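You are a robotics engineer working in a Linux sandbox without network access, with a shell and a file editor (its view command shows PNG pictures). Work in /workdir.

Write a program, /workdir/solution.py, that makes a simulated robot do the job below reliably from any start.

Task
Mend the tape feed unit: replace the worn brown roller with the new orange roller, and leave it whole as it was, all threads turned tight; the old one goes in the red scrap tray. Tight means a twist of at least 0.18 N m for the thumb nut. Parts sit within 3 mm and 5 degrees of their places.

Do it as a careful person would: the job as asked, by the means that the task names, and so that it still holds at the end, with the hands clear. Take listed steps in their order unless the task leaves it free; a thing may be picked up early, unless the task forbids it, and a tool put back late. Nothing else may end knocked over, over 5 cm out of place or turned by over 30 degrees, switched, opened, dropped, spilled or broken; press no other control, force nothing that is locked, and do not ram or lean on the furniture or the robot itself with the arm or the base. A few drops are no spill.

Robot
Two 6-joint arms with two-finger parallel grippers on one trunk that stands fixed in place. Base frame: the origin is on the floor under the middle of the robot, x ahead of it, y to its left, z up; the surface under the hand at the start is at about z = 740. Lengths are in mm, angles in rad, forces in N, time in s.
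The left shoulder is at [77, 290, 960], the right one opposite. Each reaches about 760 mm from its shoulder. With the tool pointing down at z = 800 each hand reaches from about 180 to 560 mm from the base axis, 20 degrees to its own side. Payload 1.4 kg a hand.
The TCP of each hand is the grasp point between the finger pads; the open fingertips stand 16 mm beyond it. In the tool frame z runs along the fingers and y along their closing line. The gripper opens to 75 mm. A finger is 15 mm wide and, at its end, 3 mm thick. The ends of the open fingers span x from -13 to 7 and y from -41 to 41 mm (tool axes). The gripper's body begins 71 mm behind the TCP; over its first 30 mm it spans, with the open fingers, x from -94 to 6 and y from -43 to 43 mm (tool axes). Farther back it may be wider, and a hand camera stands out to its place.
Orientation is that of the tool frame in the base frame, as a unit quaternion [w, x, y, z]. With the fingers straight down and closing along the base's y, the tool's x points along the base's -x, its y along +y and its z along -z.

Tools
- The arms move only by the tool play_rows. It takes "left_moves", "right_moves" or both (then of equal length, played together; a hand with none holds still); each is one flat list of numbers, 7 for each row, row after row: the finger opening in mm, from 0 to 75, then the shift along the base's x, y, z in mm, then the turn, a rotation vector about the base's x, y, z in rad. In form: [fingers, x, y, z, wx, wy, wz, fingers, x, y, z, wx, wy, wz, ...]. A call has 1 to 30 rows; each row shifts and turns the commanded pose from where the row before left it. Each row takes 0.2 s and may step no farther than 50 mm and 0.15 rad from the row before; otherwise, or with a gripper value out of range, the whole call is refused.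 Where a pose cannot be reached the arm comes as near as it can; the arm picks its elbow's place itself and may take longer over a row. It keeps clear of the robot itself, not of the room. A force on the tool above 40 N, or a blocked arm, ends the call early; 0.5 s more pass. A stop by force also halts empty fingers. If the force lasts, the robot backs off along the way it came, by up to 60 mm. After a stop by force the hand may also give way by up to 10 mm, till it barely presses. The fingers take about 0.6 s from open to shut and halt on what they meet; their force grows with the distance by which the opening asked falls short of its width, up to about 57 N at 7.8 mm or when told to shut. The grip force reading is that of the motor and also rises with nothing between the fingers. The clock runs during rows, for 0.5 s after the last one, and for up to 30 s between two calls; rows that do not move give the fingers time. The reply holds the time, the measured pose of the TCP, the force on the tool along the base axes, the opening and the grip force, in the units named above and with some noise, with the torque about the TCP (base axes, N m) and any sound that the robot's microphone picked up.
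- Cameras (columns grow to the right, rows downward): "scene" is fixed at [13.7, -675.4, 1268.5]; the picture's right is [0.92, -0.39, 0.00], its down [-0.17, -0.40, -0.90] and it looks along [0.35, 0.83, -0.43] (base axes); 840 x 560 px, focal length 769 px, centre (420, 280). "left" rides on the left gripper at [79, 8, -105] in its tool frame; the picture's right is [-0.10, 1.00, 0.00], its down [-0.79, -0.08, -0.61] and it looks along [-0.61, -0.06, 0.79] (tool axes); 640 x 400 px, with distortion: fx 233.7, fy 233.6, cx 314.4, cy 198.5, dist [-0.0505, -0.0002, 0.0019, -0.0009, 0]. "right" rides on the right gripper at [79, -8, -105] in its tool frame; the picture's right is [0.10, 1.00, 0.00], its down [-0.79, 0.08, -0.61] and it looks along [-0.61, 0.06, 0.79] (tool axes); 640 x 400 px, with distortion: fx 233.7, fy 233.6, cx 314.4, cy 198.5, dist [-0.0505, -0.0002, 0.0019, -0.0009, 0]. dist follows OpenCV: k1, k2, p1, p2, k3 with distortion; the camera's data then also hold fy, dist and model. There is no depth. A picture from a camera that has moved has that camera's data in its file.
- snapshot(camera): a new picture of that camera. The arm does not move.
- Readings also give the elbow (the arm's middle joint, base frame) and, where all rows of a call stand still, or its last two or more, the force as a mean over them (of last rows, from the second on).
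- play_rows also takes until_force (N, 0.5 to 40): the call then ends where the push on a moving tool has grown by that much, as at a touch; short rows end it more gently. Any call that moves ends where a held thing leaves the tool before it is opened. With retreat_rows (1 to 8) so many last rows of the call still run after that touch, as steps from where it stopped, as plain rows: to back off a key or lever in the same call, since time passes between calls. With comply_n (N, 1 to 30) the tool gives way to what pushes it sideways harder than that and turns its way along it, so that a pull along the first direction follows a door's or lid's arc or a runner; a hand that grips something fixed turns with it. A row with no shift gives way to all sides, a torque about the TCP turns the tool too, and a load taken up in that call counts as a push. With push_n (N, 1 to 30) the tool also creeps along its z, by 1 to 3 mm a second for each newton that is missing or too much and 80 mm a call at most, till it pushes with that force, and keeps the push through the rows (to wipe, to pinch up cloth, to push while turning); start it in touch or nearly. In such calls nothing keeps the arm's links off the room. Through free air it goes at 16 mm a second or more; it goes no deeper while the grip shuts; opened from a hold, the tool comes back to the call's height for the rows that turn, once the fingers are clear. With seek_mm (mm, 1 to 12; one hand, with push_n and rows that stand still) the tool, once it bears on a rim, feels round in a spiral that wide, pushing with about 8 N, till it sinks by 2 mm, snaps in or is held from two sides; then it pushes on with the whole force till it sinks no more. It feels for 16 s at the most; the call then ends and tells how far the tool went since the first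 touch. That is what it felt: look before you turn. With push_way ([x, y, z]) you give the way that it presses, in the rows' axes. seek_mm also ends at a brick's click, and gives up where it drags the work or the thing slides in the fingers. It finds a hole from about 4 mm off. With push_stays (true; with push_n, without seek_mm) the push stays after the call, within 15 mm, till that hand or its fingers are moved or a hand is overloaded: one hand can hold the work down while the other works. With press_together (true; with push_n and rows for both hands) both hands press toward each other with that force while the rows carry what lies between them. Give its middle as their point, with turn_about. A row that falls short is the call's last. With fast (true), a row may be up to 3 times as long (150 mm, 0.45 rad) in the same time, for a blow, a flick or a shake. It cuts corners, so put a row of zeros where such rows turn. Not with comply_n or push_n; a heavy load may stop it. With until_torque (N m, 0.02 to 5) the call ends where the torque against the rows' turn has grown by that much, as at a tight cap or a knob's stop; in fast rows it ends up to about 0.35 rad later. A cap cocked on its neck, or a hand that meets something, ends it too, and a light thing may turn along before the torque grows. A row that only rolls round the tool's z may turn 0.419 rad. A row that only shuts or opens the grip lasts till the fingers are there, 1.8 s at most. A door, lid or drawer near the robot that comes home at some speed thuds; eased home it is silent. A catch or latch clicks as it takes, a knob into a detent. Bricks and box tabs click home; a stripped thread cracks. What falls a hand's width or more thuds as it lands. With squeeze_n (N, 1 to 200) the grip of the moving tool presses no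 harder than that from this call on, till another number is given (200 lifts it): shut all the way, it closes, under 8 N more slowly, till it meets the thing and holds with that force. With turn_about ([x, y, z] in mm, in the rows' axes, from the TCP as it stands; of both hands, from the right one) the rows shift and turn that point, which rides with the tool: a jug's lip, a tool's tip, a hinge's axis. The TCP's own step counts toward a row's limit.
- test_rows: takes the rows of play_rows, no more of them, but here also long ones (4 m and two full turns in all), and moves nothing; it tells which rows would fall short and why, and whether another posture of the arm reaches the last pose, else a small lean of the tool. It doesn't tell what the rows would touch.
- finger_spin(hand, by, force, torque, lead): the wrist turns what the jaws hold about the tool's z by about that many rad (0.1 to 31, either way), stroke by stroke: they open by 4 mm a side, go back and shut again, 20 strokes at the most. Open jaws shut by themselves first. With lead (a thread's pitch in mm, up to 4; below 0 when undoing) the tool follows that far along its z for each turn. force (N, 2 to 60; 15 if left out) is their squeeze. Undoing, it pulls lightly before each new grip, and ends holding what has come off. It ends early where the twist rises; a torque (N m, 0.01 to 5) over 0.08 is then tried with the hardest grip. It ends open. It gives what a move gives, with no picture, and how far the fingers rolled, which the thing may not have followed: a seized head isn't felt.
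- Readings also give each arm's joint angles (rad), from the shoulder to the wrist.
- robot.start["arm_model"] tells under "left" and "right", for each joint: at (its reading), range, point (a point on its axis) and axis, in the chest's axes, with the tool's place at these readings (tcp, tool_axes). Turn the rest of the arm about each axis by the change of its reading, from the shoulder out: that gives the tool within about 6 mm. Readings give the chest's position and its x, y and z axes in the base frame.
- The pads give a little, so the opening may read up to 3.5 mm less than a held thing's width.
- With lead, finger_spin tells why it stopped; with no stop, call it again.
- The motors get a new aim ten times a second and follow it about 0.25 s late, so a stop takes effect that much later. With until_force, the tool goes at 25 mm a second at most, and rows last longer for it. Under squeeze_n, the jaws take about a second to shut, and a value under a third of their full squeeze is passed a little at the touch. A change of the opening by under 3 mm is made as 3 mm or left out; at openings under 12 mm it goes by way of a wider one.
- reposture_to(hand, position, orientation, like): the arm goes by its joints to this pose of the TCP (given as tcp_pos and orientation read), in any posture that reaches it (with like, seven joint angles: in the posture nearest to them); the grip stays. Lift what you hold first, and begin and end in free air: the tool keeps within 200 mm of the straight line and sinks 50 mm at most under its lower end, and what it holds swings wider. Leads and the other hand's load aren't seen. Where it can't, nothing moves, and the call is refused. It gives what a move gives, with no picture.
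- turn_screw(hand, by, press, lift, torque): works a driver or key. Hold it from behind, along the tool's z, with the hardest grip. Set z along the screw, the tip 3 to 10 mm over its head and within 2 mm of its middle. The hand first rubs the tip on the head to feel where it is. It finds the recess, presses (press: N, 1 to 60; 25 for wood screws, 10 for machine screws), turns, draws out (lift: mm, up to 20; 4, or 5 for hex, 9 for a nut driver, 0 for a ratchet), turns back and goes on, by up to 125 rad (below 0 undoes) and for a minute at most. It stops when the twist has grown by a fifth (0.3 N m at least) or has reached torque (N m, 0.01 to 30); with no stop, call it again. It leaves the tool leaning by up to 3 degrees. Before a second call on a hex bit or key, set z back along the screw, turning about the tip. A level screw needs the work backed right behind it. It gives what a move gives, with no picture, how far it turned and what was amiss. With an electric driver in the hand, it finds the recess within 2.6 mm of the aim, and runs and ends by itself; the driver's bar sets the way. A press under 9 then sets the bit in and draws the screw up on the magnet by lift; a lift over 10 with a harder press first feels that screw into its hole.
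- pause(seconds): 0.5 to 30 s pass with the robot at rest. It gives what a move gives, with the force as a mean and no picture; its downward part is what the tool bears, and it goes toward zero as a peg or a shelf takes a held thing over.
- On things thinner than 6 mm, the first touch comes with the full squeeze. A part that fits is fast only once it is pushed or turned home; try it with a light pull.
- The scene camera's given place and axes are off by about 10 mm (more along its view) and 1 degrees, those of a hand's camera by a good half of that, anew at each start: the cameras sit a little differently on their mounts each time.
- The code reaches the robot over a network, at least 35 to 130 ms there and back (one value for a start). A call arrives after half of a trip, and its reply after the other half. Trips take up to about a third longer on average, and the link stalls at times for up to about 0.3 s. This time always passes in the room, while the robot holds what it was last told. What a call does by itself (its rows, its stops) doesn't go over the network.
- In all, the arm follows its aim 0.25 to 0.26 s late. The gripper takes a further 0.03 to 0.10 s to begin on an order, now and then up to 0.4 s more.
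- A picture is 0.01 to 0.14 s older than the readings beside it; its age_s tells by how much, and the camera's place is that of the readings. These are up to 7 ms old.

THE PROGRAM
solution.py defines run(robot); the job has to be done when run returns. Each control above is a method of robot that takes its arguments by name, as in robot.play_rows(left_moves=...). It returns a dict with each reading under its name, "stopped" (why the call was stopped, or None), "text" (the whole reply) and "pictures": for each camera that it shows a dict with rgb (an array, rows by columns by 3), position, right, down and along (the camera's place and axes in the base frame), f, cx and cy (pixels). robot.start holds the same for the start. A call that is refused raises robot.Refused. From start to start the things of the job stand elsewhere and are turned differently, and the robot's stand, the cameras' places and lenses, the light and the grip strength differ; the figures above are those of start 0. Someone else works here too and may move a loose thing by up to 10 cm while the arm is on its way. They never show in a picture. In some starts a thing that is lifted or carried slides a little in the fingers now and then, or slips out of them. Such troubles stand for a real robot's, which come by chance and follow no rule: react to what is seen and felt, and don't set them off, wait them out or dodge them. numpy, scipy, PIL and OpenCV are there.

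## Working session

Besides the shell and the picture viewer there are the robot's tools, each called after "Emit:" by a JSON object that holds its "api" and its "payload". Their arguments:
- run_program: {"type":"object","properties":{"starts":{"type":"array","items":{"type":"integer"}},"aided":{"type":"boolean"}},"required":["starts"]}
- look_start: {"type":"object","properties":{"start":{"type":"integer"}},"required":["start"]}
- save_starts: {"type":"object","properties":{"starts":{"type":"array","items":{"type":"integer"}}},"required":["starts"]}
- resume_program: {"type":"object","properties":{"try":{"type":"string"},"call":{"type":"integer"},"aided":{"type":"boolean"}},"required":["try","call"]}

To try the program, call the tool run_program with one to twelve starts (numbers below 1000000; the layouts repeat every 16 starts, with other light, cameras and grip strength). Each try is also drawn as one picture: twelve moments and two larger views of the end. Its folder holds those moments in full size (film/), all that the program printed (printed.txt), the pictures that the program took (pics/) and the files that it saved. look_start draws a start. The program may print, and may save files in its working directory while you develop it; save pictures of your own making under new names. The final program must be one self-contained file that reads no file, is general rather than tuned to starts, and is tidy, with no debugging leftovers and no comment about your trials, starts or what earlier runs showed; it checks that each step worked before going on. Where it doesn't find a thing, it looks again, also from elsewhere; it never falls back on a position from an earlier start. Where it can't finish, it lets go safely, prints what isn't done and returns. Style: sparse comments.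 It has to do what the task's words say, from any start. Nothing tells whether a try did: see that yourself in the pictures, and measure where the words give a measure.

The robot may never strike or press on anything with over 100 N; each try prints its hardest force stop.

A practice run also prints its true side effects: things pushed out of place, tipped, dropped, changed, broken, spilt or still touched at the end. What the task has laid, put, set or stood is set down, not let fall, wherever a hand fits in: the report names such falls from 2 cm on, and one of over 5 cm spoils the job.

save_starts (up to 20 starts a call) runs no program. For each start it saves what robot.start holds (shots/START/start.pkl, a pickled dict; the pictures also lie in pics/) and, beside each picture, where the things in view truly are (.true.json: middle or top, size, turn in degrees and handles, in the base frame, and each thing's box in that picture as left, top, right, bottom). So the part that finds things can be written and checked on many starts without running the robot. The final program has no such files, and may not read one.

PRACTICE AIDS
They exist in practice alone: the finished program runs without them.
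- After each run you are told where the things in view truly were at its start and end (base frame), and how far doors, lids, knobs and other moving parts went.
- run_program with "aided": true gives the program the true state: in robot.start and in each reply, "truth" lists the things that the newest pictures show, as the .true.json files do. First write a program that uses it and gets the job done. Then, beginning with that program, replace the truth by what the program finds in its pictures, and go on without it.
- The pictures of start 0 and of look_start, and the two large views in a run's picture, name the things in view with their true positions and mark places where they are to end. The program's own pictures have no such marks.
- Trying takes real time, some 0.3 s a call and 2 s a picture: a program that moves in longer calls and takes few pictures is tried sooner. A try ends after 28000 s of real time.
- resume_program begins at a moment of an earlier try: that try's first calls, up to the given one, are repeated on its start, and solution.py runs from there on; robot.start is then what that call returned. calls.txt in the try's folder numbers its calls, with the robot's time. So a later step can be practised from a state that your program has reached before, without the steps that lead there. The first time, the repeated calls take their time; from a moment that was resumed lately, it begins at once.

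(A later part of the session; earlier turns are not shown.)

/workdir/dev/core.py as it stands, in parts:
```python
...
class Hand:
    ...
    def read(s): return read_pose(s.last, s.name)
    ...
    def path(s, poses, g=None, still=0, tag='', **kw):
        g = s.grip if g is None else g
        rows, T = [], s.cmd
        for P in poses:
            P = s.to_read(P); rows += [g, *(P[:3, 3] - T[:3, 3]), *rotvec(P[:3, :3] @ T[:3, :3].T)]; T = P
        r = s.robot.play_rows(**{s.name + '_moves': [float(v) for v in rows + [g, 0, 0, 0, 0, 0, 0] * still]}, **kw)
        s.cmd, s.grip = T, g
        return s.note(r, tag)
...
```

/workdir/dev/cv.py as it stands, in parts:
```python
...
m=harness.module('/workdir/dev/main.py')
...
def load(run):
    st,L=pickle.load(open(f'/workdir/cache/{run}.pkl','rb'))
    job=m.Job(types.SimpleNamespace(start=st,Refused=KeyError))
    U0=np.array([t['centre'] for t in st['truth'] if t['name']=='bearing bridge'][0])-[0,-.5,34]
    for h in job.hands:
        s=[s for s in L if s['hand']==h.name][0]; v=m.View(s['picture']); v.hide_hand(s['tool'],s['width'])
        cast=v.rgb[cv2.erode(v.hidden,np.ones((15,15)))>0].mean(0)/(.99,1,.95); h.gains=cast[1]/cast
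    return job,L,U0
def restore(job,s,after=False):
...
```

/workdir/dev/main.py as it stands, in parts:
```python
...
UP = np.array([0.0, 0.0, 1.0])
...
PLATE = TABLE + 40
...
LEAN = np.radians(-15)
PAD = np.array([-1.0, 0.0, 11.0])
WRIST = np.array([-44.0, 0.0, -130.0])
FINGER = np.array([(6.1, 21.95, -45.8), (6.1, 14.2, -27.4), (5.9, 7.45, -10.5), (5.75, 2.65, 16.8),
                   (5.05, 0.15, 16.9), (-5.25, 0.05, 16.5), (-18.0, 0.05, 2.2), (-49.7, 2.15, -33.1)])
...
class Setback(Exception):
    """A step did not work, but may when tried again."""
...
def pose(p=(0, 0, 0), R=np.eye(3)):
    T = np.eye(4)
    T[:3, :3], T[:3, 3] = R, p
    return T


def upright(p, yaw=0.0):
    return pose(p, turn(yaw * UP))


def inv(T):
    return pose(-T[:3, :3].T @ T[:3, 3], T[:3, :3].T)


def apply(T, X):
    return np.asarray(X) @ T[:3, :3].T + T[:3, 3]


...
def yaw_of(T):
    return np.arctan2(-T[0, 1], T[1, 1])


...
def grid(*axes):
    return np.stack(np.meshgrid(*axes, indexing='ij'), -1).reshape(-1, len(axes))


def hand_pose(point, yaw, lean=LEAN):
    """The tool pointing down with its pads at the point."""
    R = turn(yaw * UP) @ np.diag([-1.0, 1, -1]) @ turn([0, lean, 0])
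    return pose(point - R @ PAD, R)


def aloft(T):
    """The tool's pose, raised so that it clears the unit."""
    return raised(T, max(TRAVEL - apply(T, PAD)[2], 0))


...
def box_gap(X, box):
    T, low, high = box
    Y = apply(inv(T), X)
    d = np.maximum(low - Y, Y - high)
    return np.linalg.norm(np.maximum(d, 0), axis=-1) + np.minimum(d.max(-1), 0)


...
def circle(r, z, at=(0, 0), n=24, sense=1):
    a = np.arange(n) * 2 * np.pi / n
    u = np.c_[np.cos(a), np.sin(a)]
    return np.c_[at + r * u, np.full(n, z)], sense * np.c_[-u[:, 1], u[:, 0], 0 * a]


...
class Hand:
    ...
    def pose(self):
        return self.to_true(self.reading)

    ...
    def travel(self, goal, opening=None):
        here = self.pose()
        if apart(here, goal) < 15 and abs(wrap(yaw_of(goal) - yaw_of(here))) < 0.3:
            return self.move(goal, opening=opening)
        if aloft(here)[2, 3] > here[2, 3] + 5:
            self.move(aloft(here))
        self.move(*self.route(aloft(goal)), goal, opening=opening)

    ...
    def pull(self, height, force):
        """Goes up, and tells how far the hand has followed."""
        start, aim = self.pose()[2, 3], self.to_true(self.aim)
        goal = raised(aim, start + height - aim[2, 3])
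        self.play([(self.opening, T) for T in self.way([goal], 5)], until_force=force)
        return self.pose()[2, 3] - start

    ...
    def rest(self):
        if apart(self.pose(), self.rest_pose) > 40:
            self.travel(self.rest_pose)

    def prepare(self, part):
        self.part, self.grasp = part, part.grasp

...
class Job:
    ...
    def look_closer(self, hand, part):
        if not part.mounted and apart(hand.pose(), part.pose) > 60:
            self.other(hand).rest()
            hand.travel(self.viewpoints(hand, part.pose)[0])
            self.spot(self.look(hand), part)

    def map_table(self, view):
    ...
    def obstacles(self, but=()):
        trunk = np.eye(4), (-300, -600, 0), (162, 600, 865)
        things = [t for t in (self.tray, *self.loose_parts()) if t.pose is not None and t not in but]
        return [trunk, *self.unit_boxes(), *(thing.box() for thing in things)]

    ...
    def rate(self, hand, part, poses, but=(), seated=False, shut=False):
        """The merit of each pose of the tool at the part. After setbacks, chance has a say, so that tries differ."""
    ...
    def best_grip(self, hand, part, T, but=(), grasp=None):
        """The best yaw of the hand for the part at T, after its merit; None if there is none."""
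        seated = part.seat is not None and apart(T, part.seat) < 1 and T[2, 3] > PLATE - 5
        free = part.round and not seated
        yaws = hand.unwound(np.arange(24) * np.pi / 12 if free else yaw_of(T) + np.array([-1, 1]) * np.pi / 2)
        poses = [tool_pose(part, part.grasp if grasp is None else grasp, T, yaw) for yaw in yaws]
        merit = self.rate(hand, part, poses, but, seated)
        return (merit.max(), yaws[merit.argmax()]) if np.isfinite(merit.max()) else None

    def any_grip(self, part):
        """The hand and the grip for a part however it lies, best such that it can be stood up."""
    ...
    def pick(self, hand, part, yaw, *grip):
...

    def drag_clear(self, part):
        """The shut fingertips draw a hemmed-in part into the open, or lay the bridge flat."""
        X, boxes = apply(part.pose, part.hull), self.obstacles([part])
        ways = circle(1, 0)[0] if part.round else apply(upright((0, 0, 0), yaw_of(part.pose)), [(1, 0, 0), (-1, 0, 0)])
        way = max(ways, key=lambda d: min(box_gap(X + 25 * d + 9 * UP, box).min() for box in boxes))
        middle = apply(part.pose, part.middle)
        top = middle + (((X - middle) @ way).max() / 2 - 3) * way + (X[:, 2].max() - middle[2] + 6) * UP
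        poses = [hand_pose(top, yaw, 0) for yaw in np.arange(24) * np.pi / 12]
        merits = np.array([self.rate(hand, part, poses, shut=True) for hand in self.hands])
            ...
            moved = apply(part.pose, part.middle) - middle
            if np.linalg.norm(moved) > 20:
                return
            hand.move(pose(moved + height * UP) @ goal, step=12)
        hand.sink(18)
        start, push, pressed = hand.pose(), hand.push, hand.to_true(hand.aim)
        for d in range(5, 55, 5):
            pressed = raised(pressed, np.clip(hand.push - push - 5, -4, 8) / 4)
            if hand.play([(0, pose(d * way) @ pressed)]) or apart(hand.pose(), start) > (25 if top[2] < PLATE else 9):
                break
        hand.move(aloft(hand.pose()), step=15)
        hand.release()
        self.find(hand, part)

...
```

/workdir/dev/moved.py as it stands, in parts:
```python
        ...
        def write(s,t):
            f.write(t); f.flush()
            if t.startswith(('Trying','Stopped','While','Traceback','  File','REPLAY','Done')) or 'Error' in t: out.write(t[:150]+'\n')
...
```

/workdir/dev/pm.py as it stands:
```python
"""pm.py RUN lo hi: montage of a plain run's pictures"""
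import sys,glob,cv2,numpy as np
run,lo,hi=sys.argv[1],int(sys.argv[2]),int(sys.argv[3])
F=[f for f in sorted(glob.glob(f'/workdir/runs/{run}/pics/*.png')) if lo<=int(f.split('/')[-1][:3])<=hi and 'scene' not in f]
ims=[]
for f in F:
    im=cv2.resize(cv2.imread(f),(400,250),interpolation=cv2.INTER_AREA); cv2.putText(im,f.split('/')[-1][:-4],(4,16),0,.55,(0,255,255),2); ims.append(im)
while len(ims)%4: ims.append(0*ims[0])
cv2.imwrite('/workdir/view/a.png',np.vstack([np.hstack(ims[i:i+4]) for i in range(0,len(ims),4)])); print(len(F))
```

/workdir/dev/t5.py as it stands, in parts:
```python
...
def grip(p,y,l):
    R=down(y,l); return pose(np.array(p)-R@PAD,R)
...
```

Emit:
{"api": "run_program", "payload": {"starts": [112,113,114,115,116,117,118,119,120,121,122,123], "aided": true}}

```text
start 112: the program ran to its end; ended at 287 s after 191 calls; force stops 0; side effects: none; picture: runs/034_start112/film.png
truly, at the start (base frame, mm): blue pinch roller middle [367.0, -53.0, 794.0], turned -90.0 degrees; orange roller middle [273.0, 4.0, 751.0], turned 21.0 degrees; bearing bridge middle [367.0, -37.0, 814.0], turned -90.0 degrees; thumb nut middle [367.0, 25.0, 826.0], turned -90.0 degrees; thumb nut middle [367.0, -99.0, 826.0], turned -90.0 degrees; worn brown roller middle [367.0, -20.0, 791.0], turned -90.0 degrees; red scrap tray inside top [417.0, 263.0, 744.0], turned -87.0 degrees; red scrap tray middle [417.0, 263.0, 757.0], turned -87.0 degrees; leaflet middle [566.0, -109.0, 873.0], turned -94.0 degrees
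truly, at the end (base frame, mm): blue pinch roller middle [367.0, -53.0, 794.0], turned -90.0 degrees; orange roller middle [367.0, -20.0, 791.0], turned 20.0 degrees; bearing bridge middle [202.0, 89.0, 744.0], turned -90.0 degrees; thumb nut middle [306.0, 99.0, 748.0], turned -65.0 degrees; thumb nut middle [265.0, -85.0, 748.0], turned 61.0 degrees; worn brown roller middle [418.0, 265.0, 755.0], turned -91.0 degrees; red scrap tray inside top [417.0, 263.0, 744.0], turned -87.0 degrees; red scrap tray middle [417.0, 263.0, 757.0], turned -87.0 degrees; leaflet middle [566.0, -109.0, 873.0], turned -94.0 degrees
Trying again: no hand gets at the bridge.
Trying again: no hand gets at the bridge.
Trying again: no hand gets at the bridge.
Trying again: no hand gets at the bridge.
Trying again: no hand gets at the bridge.
Trying again: no hand gets at the bridge.
Trying again: no hand gets at the bridge.
Trying again: no hand gets at the bridge.
Stopped, because too many setbacks. Not done: put the bridge back; screw the first thumb nut tight; screw the second thumb nut tight.

start 113: the program ran to its end; ended at 573 s after 351 calls; force stops 0; side effects: none; picture: runs/034_start113/film.png
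truly, at the start (base frame, mm): blue pinch roller middle [467.0, -3.0, 794.0], turned -90.0 degrees; orange roller middle [363.0, -53.0, 751.0], turned -35.0 degrees; bearing bridge middle [467.0, 13.0, 814.0], turned -90.0 degrees; thumb nut middle [467.0, 75.0, 826.0], turned -90.0 degrees; thumb nut middle [467.0, -49.0, 826.0], turned -90.0 degrees; worn brown roller middle [467.0, 30.0, 791.0], turned -90.0 degrees; red scrap tray inside top [517.0, 313.0, 744.0], turned -87.0 degrees; red scrap tray middle [517.0, 313.0, 757.0], turned -87.0 degrees
truly, at the end (base frame, mm): blue pinch roller middle [467.0, -3.0, 794.0], turned -90.0 degrees; orange roller middle [467.0, 30.0, 791.0], turned -124.0 degrees; bearing bridge middle [467.0, 13.0, 814.0], turned -90.0 degrees; thumb nut middle [467.0, 75.0, 826.0], turned -91.0 degrees; thumb nut middle [467.0, -49.0, 826.0], turned -50.0 degrees; worn brown roller middle [514.0, 314.0, 755.0], turned -75.0 degrees; red scrap tray inside top [517.0, 313.0, 744.0], turned -87.0 degrees; red scrap tray middle [517.0, 313.0, 757.0], turned -87.0 degrees

start 114: the program ran to its end; ended at 648 s after 386 calls; force stops 1, the hardest at 40 N; side effects: none; picture: runs/034_start114/film.png
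truly, at the start (base frame, mm): blue pinch roller middle [367.0, 47.0, 794.0], turned -90.0 degrees; orange roller middle [226.0, 15.0, 751.0], turned 153.0 degrees; bearing bridge middle [367.0, 63.0, 814.0], turned -90.0 degrees; thumb nut middle [367.0, 125.0, 826.0], turned -90.0 degrees; thumb nut middle [367.0, 1.0, 826.0], turned -90.0 degrees; worn brown roller middle [367.0, 80.0, 791.0], turned -90.0 degrees; red scrap tray inside top [417.0, 363.0, 744.0], turned -87.0 degrees; red scrap tray middle [417.0, 363.0, 757.0], turned -87.0 degrees; leaflet middle [660.0, -12.0, 873.0], turned -86.0 degrees
truly, at the end (base frame, mm): blue pinch roller middle [367.0, 47.0, 794.0], turned -90.0 degrees; orange roller middle [367.0, 80.0, 791.0], turned 59.0 degrees; bearing bridge middle [367.0, 63.0, 814.0], turned 90.0 degrees; thumb nut middle [367.0, 125.0, 826.0], turned -88.0 degrees; thumb nut middle [367.0, 1.0, 826.0], turned -109.0 degrees; worn brown roller middle [420.0, 365.0, 755.0], turned -75.0 degrees; red scrap tray inside top [418.0, 363.0, 744.0], turned -87.0 degrees; red scrap tray middle [418.0, 363.0, 757.0], turned -87.0 degrees

start 115: the program ran to its end; ended at 534 s after 322 calls; force stops 0; side effects: none; picture: runs/034_start115/film.png
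truly, at the start (base frame, mm): blue pinch roller middle [367.0, -103.0, 794.0], turned -90.0 degrees; orange roller middle [237.0, -138.0, 751.0], turned 128.0 degrees; bearing bridge middle [367.0, -87.0, 814.0], turned -90.0 degrees; thumb nut middle [367.0, -25.0, 826.0], turned -90.0 degrees; thumb nut middle [367.0, -149.0, 826.0], turned -90.0 degrees; worn brown roller middle [367.0, -70.0, 791.0], turned -90.0 degrees; red scrap tray inside top [417.0, 213.0, 744.0], turned -87.0 degrees; red scrap tray middle [417.0, 213.0, 757.0], turned -87.0 degrees; leaflet middle [648.0, -213.0, 873.0], turned -97.0 degrees
truly, at the end (base frame, mm): blue pinch roller middle [367.0, -103.0, 794.0], turned -90.0 degrees; orange roller middle [367.0, -70.0, 791.0], turned 126.0 degrees; bearing bridge middle [367.0, -87.0, 814.0], turned -90.0 degrees; thumb nut middle [367.0, -25.0, 826.0], turned -86.0 degrees; thumb nut middle [367.0, -149.0, 826.0], turned 92.0 degrees; worn brown roller middle [420.0, 211.0, 755.0], turned -90.0 degrees; red scrap tray inside top [417.0, 213.0, 744.0], turned -87.0 degrees; red scrap tray middle [417.0, 213.0, 757.0], turned -87.0 degrees; leaflet middle [648.0, -213.0, 873.0], turned -97.0 degrees

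start 116: the program ran to its end; ended at 567 s after 347 calls; force stops 0; side effects: none; picture: runs/034_start116/film.png
truly, at the start (base frame, mm): blue pinch roller middle [367.0, -3.0, 794.0], turned -90.0 degrees; orange roller middle [284.0, -73.0, 751.0], turned -79.0 degrees; bearing bridge middle [367.0, 13.0, 814.0], turned -90.0 degrees; thumb nut middle [367.0, 75.0, 826.0], turned -90.0 degrees; thumb nut middle [367.0, -49.0, 826.0], turned -90.0 degrees; worn brown roller middle [367.0, 30.0, 791.0], turned -90.0 degrees; red scrap tray inside top [417.0, 313.0, 744.0], turned -87.0 degrees; red scrap tray middle [417.0, 313.0, 757.0], turned -87.0 degrees; leaflet middle [658.0, 129.0, 873.0], turned -88.0 degrees
truly, at the end (base frame, mm): blue pinch roller middle [367.0, -3.0, 794.0], turned -90.0 degrees; orange roller middle [367.0, 30.0, 791.0], turned -18.0 degrees; bearing bridge middle [367.0, 14.0, 814.0], turned -90.0 degrees; thumb nut middle [367.0, 75.0, 826.0], turned -90.0 degrees; thumb nut middle [367.0, -49.0, 826.0], turned -151.0 degrees; worn brown roller middle [421.0, 312.0, 755.0], turned -90.0 degrees; red scrap tray inside top [417.0, 313.0, 744.0], turned -87.0 degrees; red scrap tray middle [417.0, 313.0, 757.0], turned -87.0 degrees
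Trying again: the orange roller does not show from close by.

start 117: the program ran to its end; ended at 560 s after 346 calls; force stops 0; side effects: none; picture: runs/034_start117/film.png
truly, at the start (base frame, mm): blue pinch roller middle [367.0, -103.0, 794.0], turned -90.0 degrees; orange roller middle [273.0, -149.0, 751.0], turned 33.0 degrees; bearing bridge middle [367.0, -87.0, 814.0], turned -90.0 degrees; thumb nut middle [367.0, -25.0, 826.0], turned -90.0 degrees; thumb nut middle [367.0, -149.0, 826.0], turned -90.0 degrees; worn brown roller middle [367.0, -70.0, 791.0], turned -90.0 degrees; red scrap tray inside top [417.0, 213.0, 744.0], turned -87.0 degrees; red scrap tray middle [417.0, 213.0, 757.0], turned -87.0 degrees; leaflet middle [684.0, -154.0, 873.0], turned -78.0 degrees
truly, at the end (base frame, mm): blue pinch roller middle [367.0, -103.0, 794.0], turned -90.0 degrees; orange roller middle [367.0, -70.0, 791.0], turned 34.0 degrees; bearing bridge middle [367.0, -87.0, 814.0], turned -90.0 degrees; thumb nut middle [367.0, -25.0, 826.0], turned 84.0 degrees; thumb nut middle [367.0, -149.0, 826.0], turned -30.0 degrees; worn brown roller middle [410.0, 216.0, 755.0], turned -90.0 degrees; red scrap tray inside top [413.0, 213.0, 744.0], turned -87.0 degrees; red scrap tray middle [413.0, 213.0, 757.0], turned -87.0 degrees

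start 118: the program ran to its end; ended at 643 s after 413 calls; force stops 0; side effects: none; picture: runs/034_start118/film.png
truly, at the start (base frame, mm): blue pinch roller middle [417.0, -53.0, 794.0], turned -90.0 degrees; orange roller middle [352.0, -196.0, 751.0], turned -86.0 degrees; bearing bridge middle [417.0, -37.0, 814.0], turned -90.0 degrees; thumb nut middle [417.0, 25.0, 826.0], turned -90.0 degrees; thumb nut middle [417.0, -99.0, 826.0], turned -90.0 degrees; worn brown roller middle [417.0, -20.0, 791.0], turned -90.0 degrees; red scrap tray inside top [467.0, 263.0, 744.0], turned -87.0 degrees; red scrap tray middle [467.0, 263.0, 757.0], turned -87.0 degrees
truly, at the end (base frame, mm): blue pinch roller middle [417.0, -53.0, 794.0], turned -90.0 degrees; orange roller middle [417.0, -20.0, 791.0], turned 5.0 degrees; bearing bridge middle [417.0, -37.0, 814.0], turned -90.0 degrees; thumb nut middle [417.0, 25.0, 826.0], turned -123.0 degrees; thumb nut middle [417.0, -99.0, 826.0], turned 168.0 degrees; worn brown roller middle [470.0, 263.0, 755.0], turned -87.0 degrees; red scrap tray inside top [467.0, 263.0, 744.0], turned -87.0 degrees; red scrap tray middle [467.0, 263.0, 757.0], turned -87.0 degrees
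Trying again: the thumb nut slipped out of the fingers.

start 119: the program ran to its end; ended at 561 s after 352 calls; force stops 0; side effects: none; picture: runs/034_start119/film.png
truly, at the start (base frame, mm): blue pinch roller middle [417.0, -3.0, 794.0], turned -90.0 degrees; orange roller middle [370.0, -294.0, 751.0], turned 101.0 degrees; bearing bridge middle [417.0, 13.0, 814.0], turned -90.0 degrees; thumb nut middle [417.0, 75.0, 826.0], turned -90.0 degrees; thumb nut middle [417.0, -49.0, 826.0], turned -90.0 degrees; worn brown roller middle [417.0, 30.0, 791.0], turned -90.0 degrees; red scrap tray inside top [467.0, 313.0, 744.0], turned -87.0 degrees; red scrap tray middle [467.0, 313.0, 757.0], turned -87.0 degrees; leaflet middle [687.0, -106.0, 873.0], turned -69.0 degrees
truly, at the end (base frame, mm): blue pinch roller middle [417.0, -3.0, 794.0], turned -90.0 degrees; orange roller middle [417.0, 30.0, 791.0], turned -169.0 degrees; bearing bridge middle [417.0, 13.0, 814.0], turned -90.0 degrees; thumb nut middle [417.0, 75.0, 826.0], turned 37.0 degrees; thumb nut middle [417.0, -49.0, 826.0], turned -105.0 degrees; worn brown roller middle [473.0, 315.0, 755.0], turned -91.0 degrees; red scrap tray inside top [467.0, 313.0, 744.0], turned -87.0 degrees; red scrap tray middle [467.0, 313.0, 757.0], turned -87.0 degrees

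start 120: the program ran to its end; ended at 544 s after 340 calls; force stops 0; side effects: none; picture: runs/034_start120/film.png
truly, at the start (base frame, mm): blue pinch roller middle [417.0, -103.0, 794.0], turned -90.0 degrees; orange roller middle [366.0, -224.0, 751.0], turned 106.0 degrees; bearing bridge middle [417.0, -87.0, 814.0], turned -90.0 degrees; thumb nut middle [417.0, -25.0, 826.0], turned -90.0 degrees; thumb nut middle [417.0, -149.0, 826.0], turned -90.0 degrees; worn brown roller middle [417.0, -70.0, 791.0], turned -90.0 degrees; red scrap tray inside top [467.0, 213.0, 744.0], turned -87.0 degrees; red scrap tray middle [467.0, 213.0, 757.0], turned -87.0 degrees; leaflet middle [657.0, -206.0, 873.0], turned -82.0 degrees
truly, at the end (base frame, mm): blue pinch roller middle [417.0, -103.0, 794.0], turned -90.0 degrees; orange roller middle [417.0, -70.0, 791.0], turned -89.0 degrees; bearing bridge middle [417.0, -86.0, 814.0], turned -90.0 degrees; thumb nut middle [417.0, -25.0, 826.0], turned -129.0 degrees; thumb nut middle [417.0, -149.0, 826.0], turned -36.0 degrees; worn brown roller middle [474.0, 215.0, 755.0], turned -89.0 degrees; red scrap tray inside top [471.0, 213.0, 744.0], turned -87.0 degrees; red scrap tray middle [471.0, 213.0, 757.0], turned -87.0 degrees; leaflet middle [657.0, -206.0, 873.0], turned -82.0 degrees

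start 121: the program ran to its end; ended at 568 s after 347 calls; force stops 0; side effects: none; picture: runs/034_start121/film.png
truly, at the start (base frame, mm): blue pinch roller middle [367.0, -53.0, 794.0], turned -90.0 degrees; orange roller middle [274.0, -220.0, 751.0], turned 95.0 degrees; bearing bridge middle [367.0, -37.0, 814.0], turned -90.0 degrees; thumb nut middle [367.0, 25.0, 826.0], turned -90.0 degrees; thumb nut middle [367.0, -99.0, 826.0], turned -90.0 degrees; worn brown roller middle [367.0, -20.0, 791.0], turned -90.0 degrees; red scrap tray inside top [417.0, 263.0, 744.0], turned -87.0 degrees; red scrap tray middle [417.0, 263.0, 757.0], turned -87.0 degrees; leaflet middle [642.0, -138.0, 873.0], turned -83.0 degrees
truly, at the end (base frame, mm): blue pinch roller middle [367.0, -53.0, 794.0], turned -90.0 degrees; orange roller middle [367.0, -20.0, 791.0], turned 125.0 degrees; bearing bridge middle [367.0, -37.0, 814.0], turned -90.0 degrees; thumb nut middle [367.0, 25.0, 826.0], turned 83.0 degrees; thumb nut middle [367.0, -99.0, 826.0], turned -32.0 degrees; worn brown roller middle [417.0, 264.0, 755.0], turned -89.0 degrees; red scrap tray inside top [417.0, 263.0, 744.0], turned -87.0 degrees; red scrap tray middle [417.0, 263.0, 757.0], turned -87.0 degrees; leaflet middle [642.0, -138.0, 873.0], turned -83.0 degrees

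start 122: the program ran to its end; ended at 631 s after 379 calls; force stops 0; side effects: none; picture: runs/034_start122/film.png
truly, at the start (base frame, mm): blue pinch roller middle [417.0, -53.0, 794.0], turned -90.0 degrees; orange roller middle [362.0, -219.0, 751.0], turned -71.0 degrees; bearing bridge middle [417.0, -37.0, 814.0], turned -90.0 degrees; thumb nut middle [417.0, 25.0, 826.0], turned -90.0 degrees; thumb nut middle [417.0, -99.0, 826.0], turned -90.0 degrees; worn brown roller middle [417.0, -20.0, 791.0], turned -90.0 degrees; red scrap tray inside top [467.0, 263.0, 744.0], turned -87.0 degrees; red scrap tray middle [467.0, 263.0, 757.0], turned -87.0 degrees; leaflet middle [616.0, -80.0, 873.0], turned -93.0 degrees
truly, at the end (base frame, mm): blue pinch roller middle [417.0, -53.0, 794.0], turned -90.0 degrees; orange roller middle [417.0, -20.0, 791.0], turned 17.0 degrees; bearing bridge middle [417.0, -37.0, 814.0], turned -90.0 degrees; thumb nut middle [417.0, 25.0, 826.0], turned -162.0 degrees; thumb nut middle [417.0, -99.0, 826.0], turned -97.0 degrees; worn brown roller middle [466.0, 267.0, 755.0], turned -94.0 degrees; red scrap tray inside top [467.0, 263.0, 744.0], turned -87.0 degrees; red scrap tray middle [467.0, 263.0, 757.0], turned -87.0 degrees
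Trying again: the thumb nut slipped out of the fingers.
Trying again: the thumb nut does not show from close by.

start 123: the program ran to its end; ended at 543 s after 340 calls; force stops 0; side effects: none; picture: runs/034_start123/film.png
truly, at the start (base frame, mm): blue pinch roller middle [367.0, -53.0, 794.0], turned -90.0 degrees; orange roller middle [290.0, -173.0, 751.0], turned 109.0 degrees; bearing bridge middle [367.0, -37.0, 814.0], turned -90.0 degrees; thumb nut middle [367.0, 25.0, 826.0], turned -90.0 degrees; thumb nut middle [367.0, -99.0, 826.0], turned -90.0 degrees; worn brown roller middle [367.0, -20.0, 791.0], turned -90.0 degrees; red scrap tray inside top [417.0, 263.0, 744.0], turned -87.0 degrees; leaflet middle [542.0, -140.0, 873.0], turned -96.0 degrees; red scrap tray middle [417.0, 263.0, 757.0], turned -87.0 degrees
truly, at the end (base frame, mm): blue pinch roller middle [367.0, -53.0, 794.0], turned -90.0 degrees; orange roller middle [367.0, -20.0, 791.0], turned 152.0 degrees; bearing bridge middle [367.0, -37.0, 814.0], turned -90.0 degrees; thumb nut middle [367.0, 25.0, 826.0], turned -100.0 degrees; thumb nut middle [367.0, -99.0, 826.0], turned -156.0 degrees; worn brown roller middle [419.0, 263.0, 755.0], turned -90.0 degrees; red scrap tray inside top [417.0, 263.0, 744.0], turned -87.0 degrees; red scrap tray middle [417.0, 263.0, 757.0], turned -87.0 degrees; leaflet middle [542.0, -140.0, 873.0], turned -96.0 degrees
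```

```bash
cd /workdir/runs; echo == 112; grep -n -E "spot bridge|Done|Trying" 034_start112/details.txt | cut -c1-170 | head -20; tail -32 034_start112/details.txt | cut -c1-150 | head -14; echo == 114; grep -n -E "stopped|spot bridge|Done|shut<pick|release<set|release<put" 034_start114/details.txt | grep -v run_down | cut -c1-200
```

```text
== 112
11:Done: find the unit, the new roller and the tray.
59:Done: take the first thumb nut off.
107:Done: take the second thumb nut off.
127:     spot bridge True [16] brid 1.00(0.96)/0.86 brid 1.00(0.96)/0.94 brid 1.00(0.96)/0.86 [-134.7  209.2  -42.4] err [ 0.3  3.7 -2.4] tilt 0/0
128:Done: take the bridge off.
131:Done: tell which roller is the worn one.
154:Done: put the worn roller in the scrap tray.
194:Done: put the orange roller on.
197:     spot bridge True [16] brid 1.00(0.96)/0.91 brid 1.00(0.96)/0.91 brid 1.00(0.96)/1.00 [-134.1  209.9  -42.8] err [ 0.9  4.4 -2.8] tilt 0/0
200:     spot bridge True [16] brid 1.00(0.96)/0.90 brid 1.00(0.96)/1.00 brid 1.00(0.95)/0.90 [-152.4  160.4  -43.8] err [ 0.6  2.9 -3.8] tilt 0/0
204:     spot bridge True [16] brid 1.00(0.96)/1.00 brid 1.00(0.96)/0.91 brid 1.00(0.93)/0.91 [-163.8  128.9  -41.6] err [ 1.2  3.4 -1.6] tilt 0/0
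205:Trying again: no hand gets at the bridge.
208:Trying again: no hand gets at the bridge.
210:Trying again: no hand gets at the bridge.
212:Trying again: no hand gets at the bridge.
214:Trying again: no hand gets at the bridge.
216:Trying again: no hand gets at the bridge.
218:Trying again: no hand gets at the bridge.
220:Trying again: no hand gets at the bridge.
#175 look put_on unit 0.95(0.94)/0.76 sighted True shift [-7.2  8.6 -1.6] [0.3 0.3 1. ]
     lift 1.05 roll 0.93(0.92)/1.00 err [0.  0.  1.1] tilt 0/0
Done: put the orange roller on.
#176 270.4 l move<travel pad [227.9 177.3 867.2] yaw -90 F [ 3.1 -1.8  0.2] tq 0.03 g 41.0  
#177 look find<close_in<pick  sighted False shift [-7.2  8.6 -1.6] [0.3 0.3 1. ]
     spot bridge True [16] brid 1.00(0.96)/0.91 brid 1.00(0.96)/0.91 brid 1.00(0.96)/1.00 [-134.1  209.9  -42.8] err [ 0.9  4.4 -2.8] tilt 0/0
#178 272.0 l move<travel pad [228.6 177.6 772.9] yaw -90 F [-0.7 -0.7  2.6] tq 0.08 g 41.0  
#179 look close_in<pick<fetch  sighted False shift [-7.2  8.6 -1.6] [0.3 0.3 1. ]
     spot bridge True [16] brid 1.00(0.96)/0.90 brid 1.00(0.96)/1.00 brid 1.00(0.95)/0.90 [-152.4  160.4  -43.8] err [ 0.6  2.9 -3.8] tilt 0/0
#180 273.7 l move<travel pad [231.1 177.3 864.9] yaw -90 F [-0.9 -0.8 -2.6] tq 0.02 g 41.0  
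#181 274.9 l move<travel pad [212.1 126.8 863.3] yaw -90 F [-1.5  2.8  0.2] tq -0.08 g 16.0  
#182 look drag_clear<shift<fetch  sighted False shift [-7.2  8.6 -1.6] [0.3 0.3 1. ]
     spot bridge True [16] brid 1.00(0.96)/1.00 brid 1.00(0.96)/0.91 brid 1.00(0.93)/0.91 [-163.8  128.9  -41.6] err [ 1.2  3.4 -1.6] tilt 0/0
Trying again: no hand gets at the bridge.
== 114
11:Done: find the unit, the new roller and the tray.
33:#29 64.9 l pull<comes_free pad [356.2  13.6 834.1] yaw 69 F [-0.7 -0.7 -3.1] tq -0.01 g 24.8 stopped in row 2 (left hand): the force on the tool changed by as much as was asked; the commanded pose 
36:#32 72.6 l pull<comes_free pad [355.5  13.1 838.8] yaw 70 F [ 0.2  1.  -5.6] tq -0.03 g 24.8 stopped in row 3 (left hand): the force on the tool changed by as much as was asked; the commanded pose 
39:#35 80.3 l pull<comes_free pad [355.5  13.3 840.3] yaw 70 F [ 0.   0.  -4.4] tq 0.02 g 24.0 stopped in row 3 (left hand): the force on the tool changed by as much as was asked; the commanded pose n
53:#49 101.6 l release<set_down pad [294.5 -65.7 755.6] yaw -75 F [ 0.8 -1.7  0.8] tq 0.03 g 39.8  
57:Done: take the first thumb nut off.
76:#69 148.0 l pull<comes_free pad [353.9 133.  834.7] yaw 80 F [-4.7  3.3 -6.4] tq -0.02 g 24.5 stopped in row 2 (left hand): the force on the tool changed by as much as was asked; the commanded pose
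79:#72 156.1 l pull<comes_free pad [353.1 131.1 838.7] yaw 80 F [-1.2  1.3 -7.1] tq 0.03 g 24.0 stopped in row 3 (left hand): the force on the tool passed its limit at 40 N (the readings are from afte
82:#75 164.2 l pull<comes_free pad [353.4 131.7 838.7] yaw 80 F [-1.1  1.1 -6.7] tq 0.0 g 24.8 stopped in row 3 (left hand): the force on the tool changed by as much as was asked; the commanded pose n
85:#78 172.3 l pull<comes_free pad [353.2 131.6 839.5] yaw 80 F [-0.5  0.2 -6.2] tq 0.02 g 24.8 stopped in row 3 (left hand): the force on the tool changed by as much as was asked; the commanded pose 
99:#92 194.7 l release<set_down pad [251.2 115.6 757.9] yaw -90 F [-0.2  0.4  3.1] tq -0.01 g 40.0  
103:Done: take the second thumb nut off.
109:#100 203.0 l shut<pick pad [355.3  69.4 816.4] yaw -90 F [ 0.7 -1.1  2.6] tq -0.01 g 25.8  
120:#111 215.8 l release<set_down pad [288.2 266.3 748.2] yaw -90 F [-3.8  0.4 16.1] tq -0.03 g 40.5  
123:     spot bridge True [16] brid 1.00(0.96)/0.95 brid 1.00(0.95)/1.00 brid 1.00(0.95)/0.95 [-58.4 197.1 -41.2] err [ 2.6  1.6 -1.2] tilt 0/0
124:Done: take the bridge off.
127:Done: tell which roller is the worn one.
133:#121 225.3 l shut<pick pad [355.2  86.5 791.1] yaw -90 F [-0.9 -0.7  2.9] tq 0.04 g 31.2  
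146:#133 239.8 l release<set_down pad [408.3 376.6 753.6] yaw -75 F [-3.2 -0.7  4.2] tq 0.02 g 46.0  
150:Done: put the worn roller in the scrap tray.
159:#142 252.5 l shut<pick pad [212.9  20.9 762.4] yaw 0 F [-0.8  1.2  1.4] tq -0.02 g 31.0  
170:#153 265.8 l release<set_down pad [234.4  25.5 756.1] yaw -90 F [0.  0.5 2.3] tq -0.01 g 45.8  
182:#162 274.8 l shut<pick pad [236.5  24.3 753.6] yaw -90 F [-0.1 -1.6  3.9] tq 0.05 g 31.0  
212:#192 302.4 l release<put_on pad [355.5  87.2 793.4] yaw -90 F [-2.7  1.5  1.2] tq -0.02 g 45.8  
217:Done: put the orange roller on.
220:     spot bridge True [16] brid 1.00(0.96)/1.00 brid 1.00(0.96)/1.00 brid 1.00(0.95)/1.00 [-62.7 202.9 -41.3] err [-1.7  7.4 -1.3] tilt 0/0
223:     spot bridge True [16] brid 1.00(0.96)/1.00 brid 1.00(0.96)/1.00 brid 1.00(0.96)/1.00 [-63.1 201.1 -41.2] err [-2.1  5.6 -1.2] tilt 0/0
226:#202 317.2 l shut<pick pad [291.6 270.4 746.4] yaw 90 F [-3.3  1.4 12. ] tq 0.0 g 25.8  
245:#221 338.6 l release<put_on pad [355.6  66.4 815.8] yaw -90 F [-2.8  3.1  0.9] tq 0.01 g 40.8  
250:Done: put the bridge back.
268:#238 366.9 l shut<pick pad [283.9  15.5 753.4] yaw -150 F [-1.9  2.7  1.2] tq 0.01 g 24.5  
279:#249 380.9 l release<set_down pad [248.2  25.7 753.8] yaw -90 F [ 1.1  0.7 -0.9] tq -0.03 g 39.5  
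292:#259 396.3 r shut<pick pad [245.9  28.1 756.4] yaw 90 F [-2.  -4.6  3.4] tq 0.02 g 24.5  
314:#281 419.7 r pull<comes_free pad [354.4   9.9 840.2] yaw -65 F [5.  5.4 0.5] tq -0.01 g 24.5 stopped in row 4 (right hand): the force on the tool changed by as much as was asked; the commanded pos
356:Done: screw the first thumb nut tight.
366:#328 528.9 l shut<pick pad [249.  114.9 753. ] yaw -90 F [-0.8  0.9  0.2] tq -0.02 g 24.5  
380:#342 548.4 l pull<comes_free pad [356.8 127.7 837.2] yaw -135 F [ 2.7 -1.5 -2.3] tq 0.0 g 24.5 stopped in row 4 (left hand): the force on the tool changed by as much as was asked; the commanded po
427:Done: screw the second thumb nut tight.
```

```bash
cd /workdir/dev; cat > trk.py <<'EOF'
"""trk.py RUN name: when the thing truly moved"""
import sys,harness,numpy as np
L=harness.load(sys.argv[1]); last=None
for i,(n,k,r) in enumerate(L):
    for t in r.get('truth') or []:
        if t['name']==sys.argv[2]:
            c=np.array(t['centre'])
            if last is None or np.linalg.norm(c-last)>float(sys.argv[3]): print(i,r.get('time'),c,t.get('turn_deg',t.get('turn')),t.get('tilt')); last=c
EOF
python trk.py 034_start117 'red scrap tray' 1; python trk.py 034_start120 'red scrap tray' 1; python trk.py 034_start112 'bearing bridge' 20
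```

```text
0 0.0 [417. 213. 757.] None 0
136 232.5 [413. 213. 757.] None 0
0 0.0 [467. 213. 757.] None 0
135 230.1 [471. 213. 757.] None 0
0 0.0 [367. -37. 814.] None 0
105 199.0 [368. -37. 836.] None 1
106 199.9 [368. -37. 862.] None 1
107 202.7 [277. 171. 867.] None 0
109 205.2 [233. 169. 757.] None 1
178 272.0 [215. 125. 744.] None 0
180 273.7 [202.  89. 744.] None 0
```

```bash
cd /workdir/runs; ls 034_start112/film; sed -n '/Done: tell/,/Done: put the worn/p' 034_start117/details.txt | cut -c1-150 | tail -16; python ../dev/pm.py 034_start112 195 215
```

```text
00_0s.png
01_22s.png
02_39s.png
03_57s.png
04_77s.png
05_96s.png
06_125s.png
07_152s.png
08_183s.png
09_217s.png
10_254s.png
11_287s.png
#126 221.9 l pull<pick pad [365.1 -73.2 830.6] yaw -90 F [ 0.2  0.1 -2.8] tq -0.03 g 31.3  
#127 222.8 l move<pick pad [363.7 -73.7 861.9] yaw -91 F [-0.2  1.1 -2.8] tq -0.04 g 31.3  
#128 225.4 l move<travel pad [417.5 212.1 862. ] yaw -90 F [ 6.2 -1.3 -0.4] tq 0.02 g 31.3  
#129 look find<scrap roll 0.00(0.00)/0.00 roll 0.84(0.83)/0.62 sighted False shift [-0.8  3.1 -0.2] [-1.   1.8  2.9] grasp [-3.5 -0.1 -2.3] [-0.  -1.6
     spot scrap tray True tray 1.00(0.96)/1.00 [ 44.8 305.5 -43.6] err [-5.2  6.  -3.1] tilt 0/0
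#130 227.6 l move<set_down pad [409.7 217.1 757.6] yaw -90 F [-0.3 -0.6  1.6] tq 0.0 g 31.3  
#131 228.3 l sink<set_down pad [409.7 218.  754.9] yaw -90 F [-0.3 -0.2  1.8] tq 0.0 g 31.3  
#132 229.1 l sink<set_down pad [410.1 217.5 752.7] yaw -90 F [-0.3  0.1  1.4] tq 0.03 g 31.3  
#133 229.9 l sink<set_down pad [410.  217.9 749.6] yaw -90 F [-3.4  0.5  2.6] tq 0.04 g 31.3  
#134 230.7 l sink<set_down pad [409.7 218.  749.1] yaw -90 F [-4.3  0.2  9.2] tq -0.01 g 31.3  
#135 231.5 l sink<set_down pad [409.9 218.3 749.6] yaw -90 F [ 0.6 -1.9  4.6] tq 0.02 g 31.3  
#136 232.5 l release<set_down pad [410.9 218.  749.6] yaw -90 F [-2.5  0.1  2.2] tq 0.01 g 46.3  
#137 233.8 l move<set_down pad [408.9 216.7 863.6] yaw -90 F [ 0.   0.7 -2.5] tq 0.01 g 46.3  
#138 look scrap  sighted False shift [-0.8  3.1 -0.2] [-1.   1.8  2.9]
     spot scrap tray True tray 1.00(0.96)/1.00 [ 41.  305.4 -43.7] err [-5.   5.9 -3.2] tilt 0/0
Done: put the worn roller in the scrap tray.
5
```

View /workdir/runs/034_start112/film.png

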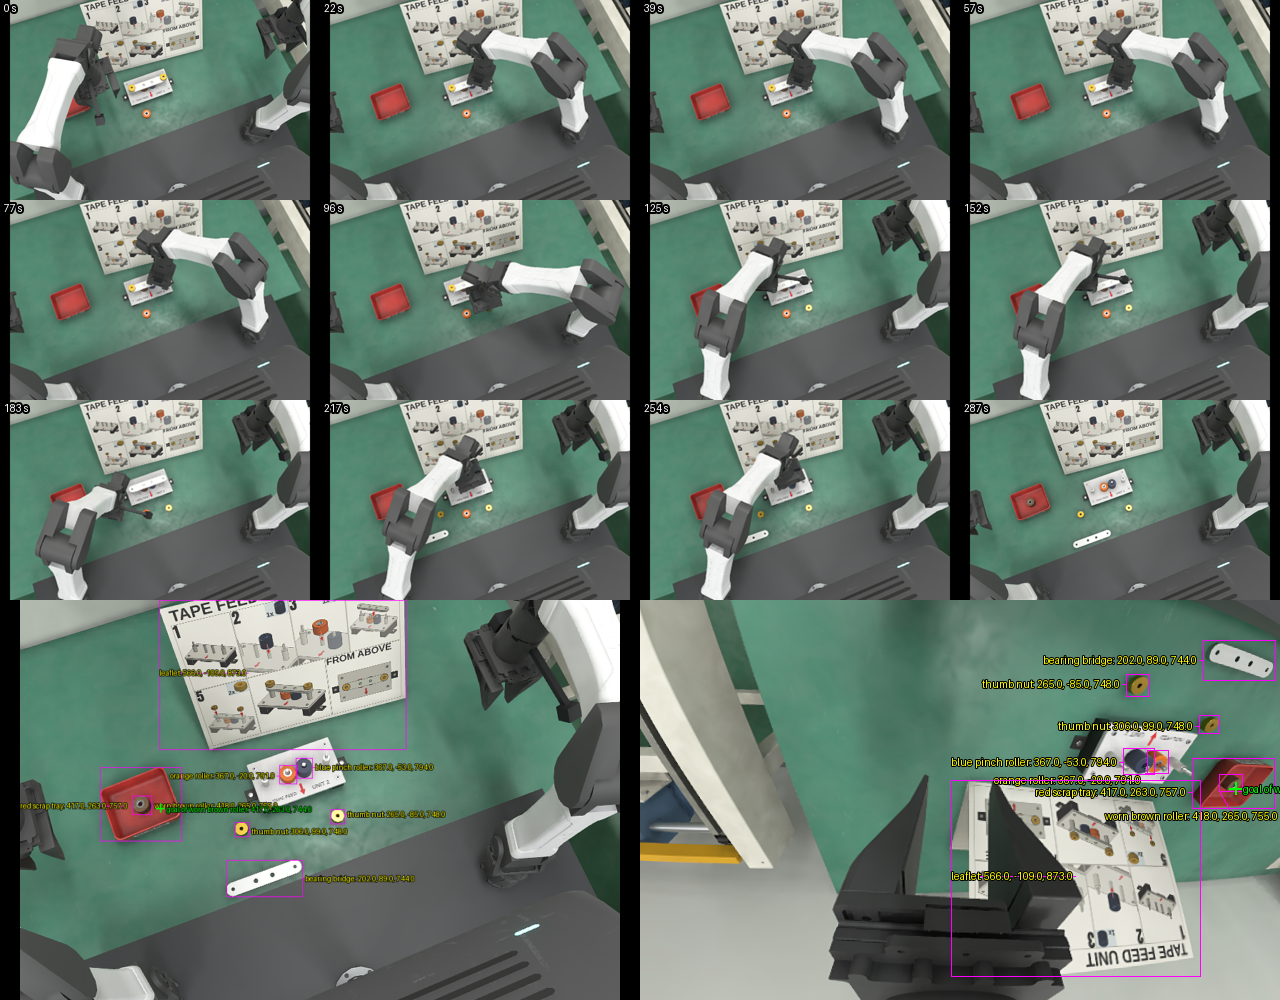

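```bash
cd /workdir/dev; cat > t53.py <<'EOF'
"""moves of things on the table that no hand made"""
import sys,harness,numpy as np,glob,os
np.set_printoptions(precision=0,suppress=True,linewidth=200)
n=0
for d in sorted(glob.glob('/workdir/runs/0[123][0-9]_start*')):
    run=os.path.basename(d)
    if run[:3] not in('019','020','022','023','025','034') or not os.path.exists(d+'/log.pkl'): continue
    L=harness.load(run); last={}; n+=1
    for i,(name,k,r) in enumerate(L):
        tr=r.get('truth') or []
        nuts=[t for t in tr if t['name']=='thumb nut']
        for t in tr:
            if t['name'] in('red scrap tray inside',): continue
            c=np.array(t['centre']); key=t['name']
            if key=='thumb nut':
                if len(nuts)<2: continue
                olds=last.get('nuts')
                if olds is not None and min(np.linalg.norm(c-o) for o in olds)>10:
                    other=[np.array(u['centre']) for u in nuts if u is not t][0]; o=max(olds,key=lambda o:np.linalg.norm(o-other))
                    if abs(o[2]-748)<1.5 and abs(c[2]-748)<1.5: print(run,i,key,o,'->',c,round(np.linalg.norm(c-o)))
                continue
            o=last.get(key); last[key]=c
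            if o is not None and np.linalg.norm(c-o)>10 and abs(c[2]-o[2])<1.5 and (c[2]<760 or key=='leaflet'): print(run,i,key,o,'->',c,round(np.linalg.norm(c-o)))
        if len(nuts)==2: last['nuts']=[np.array(u['centre']) for u in nuts]
    del L
print(n)
EOF
timeout 570 python t53.py
```

```text
019_start5 135 orange roller [ 273. -149.  751.] -> [ 228. -135.  752.] 47
019_start5 136 orange roller [ 228. -135.  752.] -> [ 200. -126.  751.] 29
019_start8 168 bearing bridge [357. 111. 744.] -> [337. 132. 744.] 29
019_start8 169 bearing bridge [337. 132. 744.] -> [320. 150. 744.] 25
020_start33 296 thumb nut [359.  57. 748.] -> [374. 105. 748.] 50
022_start53 330 thumb nut [262. -44. 748.] -> [281.   3. 748.] 51
022_start53 331 thumb nut [281.   3. 748.] -> [286.  15. 748.] 13
022_start56 171 bearing bridge [234. -86. 744.] -> [240. -77. 744.] 11
022_start56 172 bearing bridge [240. -77. 744.] -> [255. -54. 744.] 27
022_start56 173 bearing bridge [255. -54. 744.] -> [270. -31. 744.] 27
022_start60 153 worn brown roller [416.   4. 751.] -> [435.  17. 751.] 23
022_start60 154 worn brown roller [435.  17. 751.] -> [484.  43. 751.] 55
022_start62 227 thumb nut [ 410. -125.  748.] -> [ 391. -126.  748.] 19
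022_start62 228 thumb nut [ 391. -126.  748.] -> [ 363. -129.  748.] 28
022_start62 229 thumb nut [ 363. -129.  748.] -> [ 323. -133.  748.] 40
023_start68 233 bearing bridge [271.  71. 744.] -> [248.  76. 744.] 24
023_start70 131 orange roller [ 352. -196.  751.] -> [ 381. -256.  751.] 67
023_start70 133 orange roller [ 381. -256.  751.] -> [ 394. -282.  751.] 29
025_start66 125 worn brown roller [532. 280. 756.] -> [544. 304. 756.] 27
025_start66 242 orange roller [278.  58. 756.] -> [289.  80. 756.] 25
025_start67 247 bearing bridge [297.  41. 744.] -> [276.  69. 744.] 35
025_start67 248 bearing bridge [276.  69. 744.] -> [265.  85. 744.] 19
025_start68 142 orange roller [284. -73. 751.] -> [282. -59. 751.] 14
025_start68 143 orange roller [282. -59. 751.] -> [274. -14. 751.] 46
025_start68 144 orange roller [274. -14. 751.] -> [270.  12. 751.] 26
025_start77 228 bearing bridge [287. -86. 744.] -> [285. -39. 744.] 47
025_start77 230 bearing bridge [285. -35. 744.] -> [284. -21. 744.] 14
025_start80 994 bearing bridge [269. 334. 744.] -> [269. 346. 744.] 12
034_start112 178 bearing bridge [232. 169. 744.] -> [215. 125. 744.] 47
034_start112 180 bearing bridge [214. 121. 744.] -> [202.  89. 744.] 34
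034_start114 228 thumb nut [304. -69. 748.] -> [297.  -4. 748.] 65
034_start117 180 bearing bridge [311. 103. 744.] -> [267. 130. 744.] 52
034_start120 271 thumb nut [312. -41. 748.] -> [ 322. -105.  748.] 65
034_start120 273 thumb nut [ 323. -105.  748.] -> [ 327. -132.  748.] 27
70
```

```bash
cd /workdir/dev; python - <<'EOF'
s=open('main.py').read()
def rep(a,b):
    global s
    assert s.count(a)==1,(s.count(a),a)
    s=s.replace(a,b)
old=s[s.index("    def drag_clear(self, part):"):s.index("        self.other(hand).rest()\n        hand.prepare(part)\n        hand.travel(aloft(goal), 0)")]
new='''    def drag_plan(self, part):
        """The hand, its pose just over the part, and the way with the most room."""
        X, boxes = apply(part.pose, part.hull), self.obstacles([part])
        ways = circle(1, 0)[0] if part.round else apply(upright((0, 0, 0), yaw_of(part.pose)), [(1, 0, 0), (-1, 0, 0)])
        way = max(ways, key=lambda d: min(box_gap(X + 25 * d + 9 * UP, box).min() for box in boxes))
        middle = apply(part.pose, part.middle)
        top = middle + (((X - middle) @ way).max() / 2 - 3) * way + (X[:, 2].max() - middle[2]) * UP
        grips = grid(np.arange(24) * np.pi / 12, np.radians([0, -15, 15, -30, 30]))
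        poses = [hand_pose(top, *grip) @ pose(PAD - (5 * np.sign(grip[1]), 0, TIP)) for grip in grips]
        merits = np.array([self.rate(hand, part, poses, shut=True) - 30 * abs(grips[:, 1]) for hand in self.hands])
        if not np.isfinite(merits.max()):
            raise Setback(f'no hand gets at the {part.name}')
        return self.hands[merits.max(1).argmax()], poses[merits.max(0).argmax()], way

    def drag_clear(self, part):
        """The shut fingertips draw a hemmed-in part into the open, or lay the bridge flat."""
        hand, goal, way = self.drag_plan(part)
        middle = apply(part.pose, part.middle)
'''
rep(old,new)
rep("(25 if top[2] < PLATE else 9)","(25 if middle[2] < PLATE else 9)")
rep("PAD = np.array([-1.0, 0.0, 11.0])","PAD, TIP = np.array([-1.0, 0.0, 11.0]), 17.0")
rep("self.way([goal], 5)], until_force=force)","self.way([goal], 3.5)], until_force=force)")
rep("""        merit = self.rate(hand, part, poses, but, seated)
        return""","""        merit = self.rate(hand, part, poses, but, seated)
        if not (part.round or seated or hand.holding):  # the bridge is to go back the same way round
            merit -= 25 * np.isinf(self.rate(hand, part, [part.seat @ inv(T) @ P for P in poses], seated=True))
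        return""")
open('main.py','w').write(s)
EOF
python - <<'EOF'
import sys; sys.path.insert(0,'/workdir/dev')
from cv import *
for lean in (-30,0,30):
    P=m.hand_pose(np.zeros(3),0,np.radians(lean)); X=m.apply(P,m.FINGER[3:6]); print(lean,X.round(1).tolist(),'wrist',m.apply(P,m.WRIST).round())
EOF
cat > t54.py <<'EOF'
import sys; sys.path.insert(0,'/workdir/dev')
from cv import *
job,L,U0=load(sys.argv[1])
for s in L[:6]:
    h,v=restore(job,s,True)
    if job.unit.pose is not None: job.map_table(v)
for p in job.parts: p.missed=False; p.lost=True; p.mounted=False
for h in job.hands: h.holding=False; h.shift*=0; h.tilt=np.eye(3)
ys=range(-420,421,40); print(job.unit.pose[:3,3])
for part in [job.parts[int(k)] for k in sys.argv[2:]]:
    print(part.name); part.lost=False
    for x in (170,185,200,215,230):
        row=''
        for y in ys:
            part.pose=m.upright((x,y,740))
            if any(job.best_grip(h,part,part.pose) for h in job.hands): row+='#'
            elif job.any_grip(part): row+='+'
            else:
                try: job.drag_plan(part); row+='d'
                except m.Setback: row+='.'
        print(x,row,flush=True)
    part.lost=True
EOF
(timeout 570 python t54.py 025_start80 2 > /tmp/a.out 2>&1 & timeout 570 python t54.py 025_start80 0 3 >/tmp/b.out 2>&1; wait); cat /tmp/a.out /tmp/b.out
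```

```text
-30 [[-2.9, 2.6, -8.4], [-2.3, 0.2, -8.1], [6.4, 0.0, -2.6]] wrist [-33.   0. 144.]
0 [[-6.8, 2.6, -5.8], [-6.0, 0.2, -5.9], [4.2, 0.0, -5.5]] wrist [ 43.   0. 141.]
30 [[-8.7, 2.6, -1.6], [-8.2, 0.2, -2.1], [0.9, 0.0, -6.9]] wrist [108.   0. 101.]
[364.3 -32.3 780. ]
bridge
170 dddddddddddddddddddddd
185 dddddddddddddddddddddd
200 dddddddddddddddddddddd
215 ++++++++++++++++++++++
230 ######################
[364.3 -32.3 780. ]
orange roller
170 dddddddddddddddddddddd
185 ++++++++++++++++++++++
200 ++++++++++++++++++++++
215 ++++++++++++++++++++++
230 ######################
thumb nut
170 dddddddddddddddddddddd
185 ++++++++++++++++++++++
200 ++++++++++++++++++++++
215 ++++++++++++++++++++++
230 ######################
```

```bash
cd /workdir; sed -i 's/pose(PAD - (5 \* np.sign(grip\[1\]), 0, TIP))/pose(PAD - (-5 * np.sign(grip[1]), 0, TIP))/' dev/main.py; grep -n "TIP" dev/main.py; cat > solution.py <<'EOF'
import sys; sys.path.insert(0,'/workdir/dev')
import moved
def run(robot): moved.pick(robot,[('025_start69',109),('034_start112',182),('025_start67',119)],stop_after=4 if robot.start['time']<200 else 1)
EOF
grep -E "^(119|109|182) " runs/025_start67/calls.txt runs/025_start69/calls.txt runs/034_start112/calls.txt
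```

```text
21:PAD, TIP = np.array([-1.0, 0.0, 11.0]), 17.0
1283:        poses = [hand_pose(top, *grip) @ pose(PAD - (-5 * np.sign(grip[1]), 0, TIP)) for grip in grips]
runs/025_start67/calls.txt:109 213.2 s play_rows
runs/025_start67/calls.txt:119 225.0 s play_rows
runs/025_start67/calls.txt:182 334.5 s play_rows
runs/025_start69/calls.txt:109 192.7 s play_rows
runs/025_start69/calls.txt:119 205.1 s play_rows
runs/034_start112/calls.txt:109 205.2 s play_rows
runs/034_start112/calls.txt:119 215.0 s snapshot
runs/034_start112/calls.txt:182 274.9 s snapshot
```

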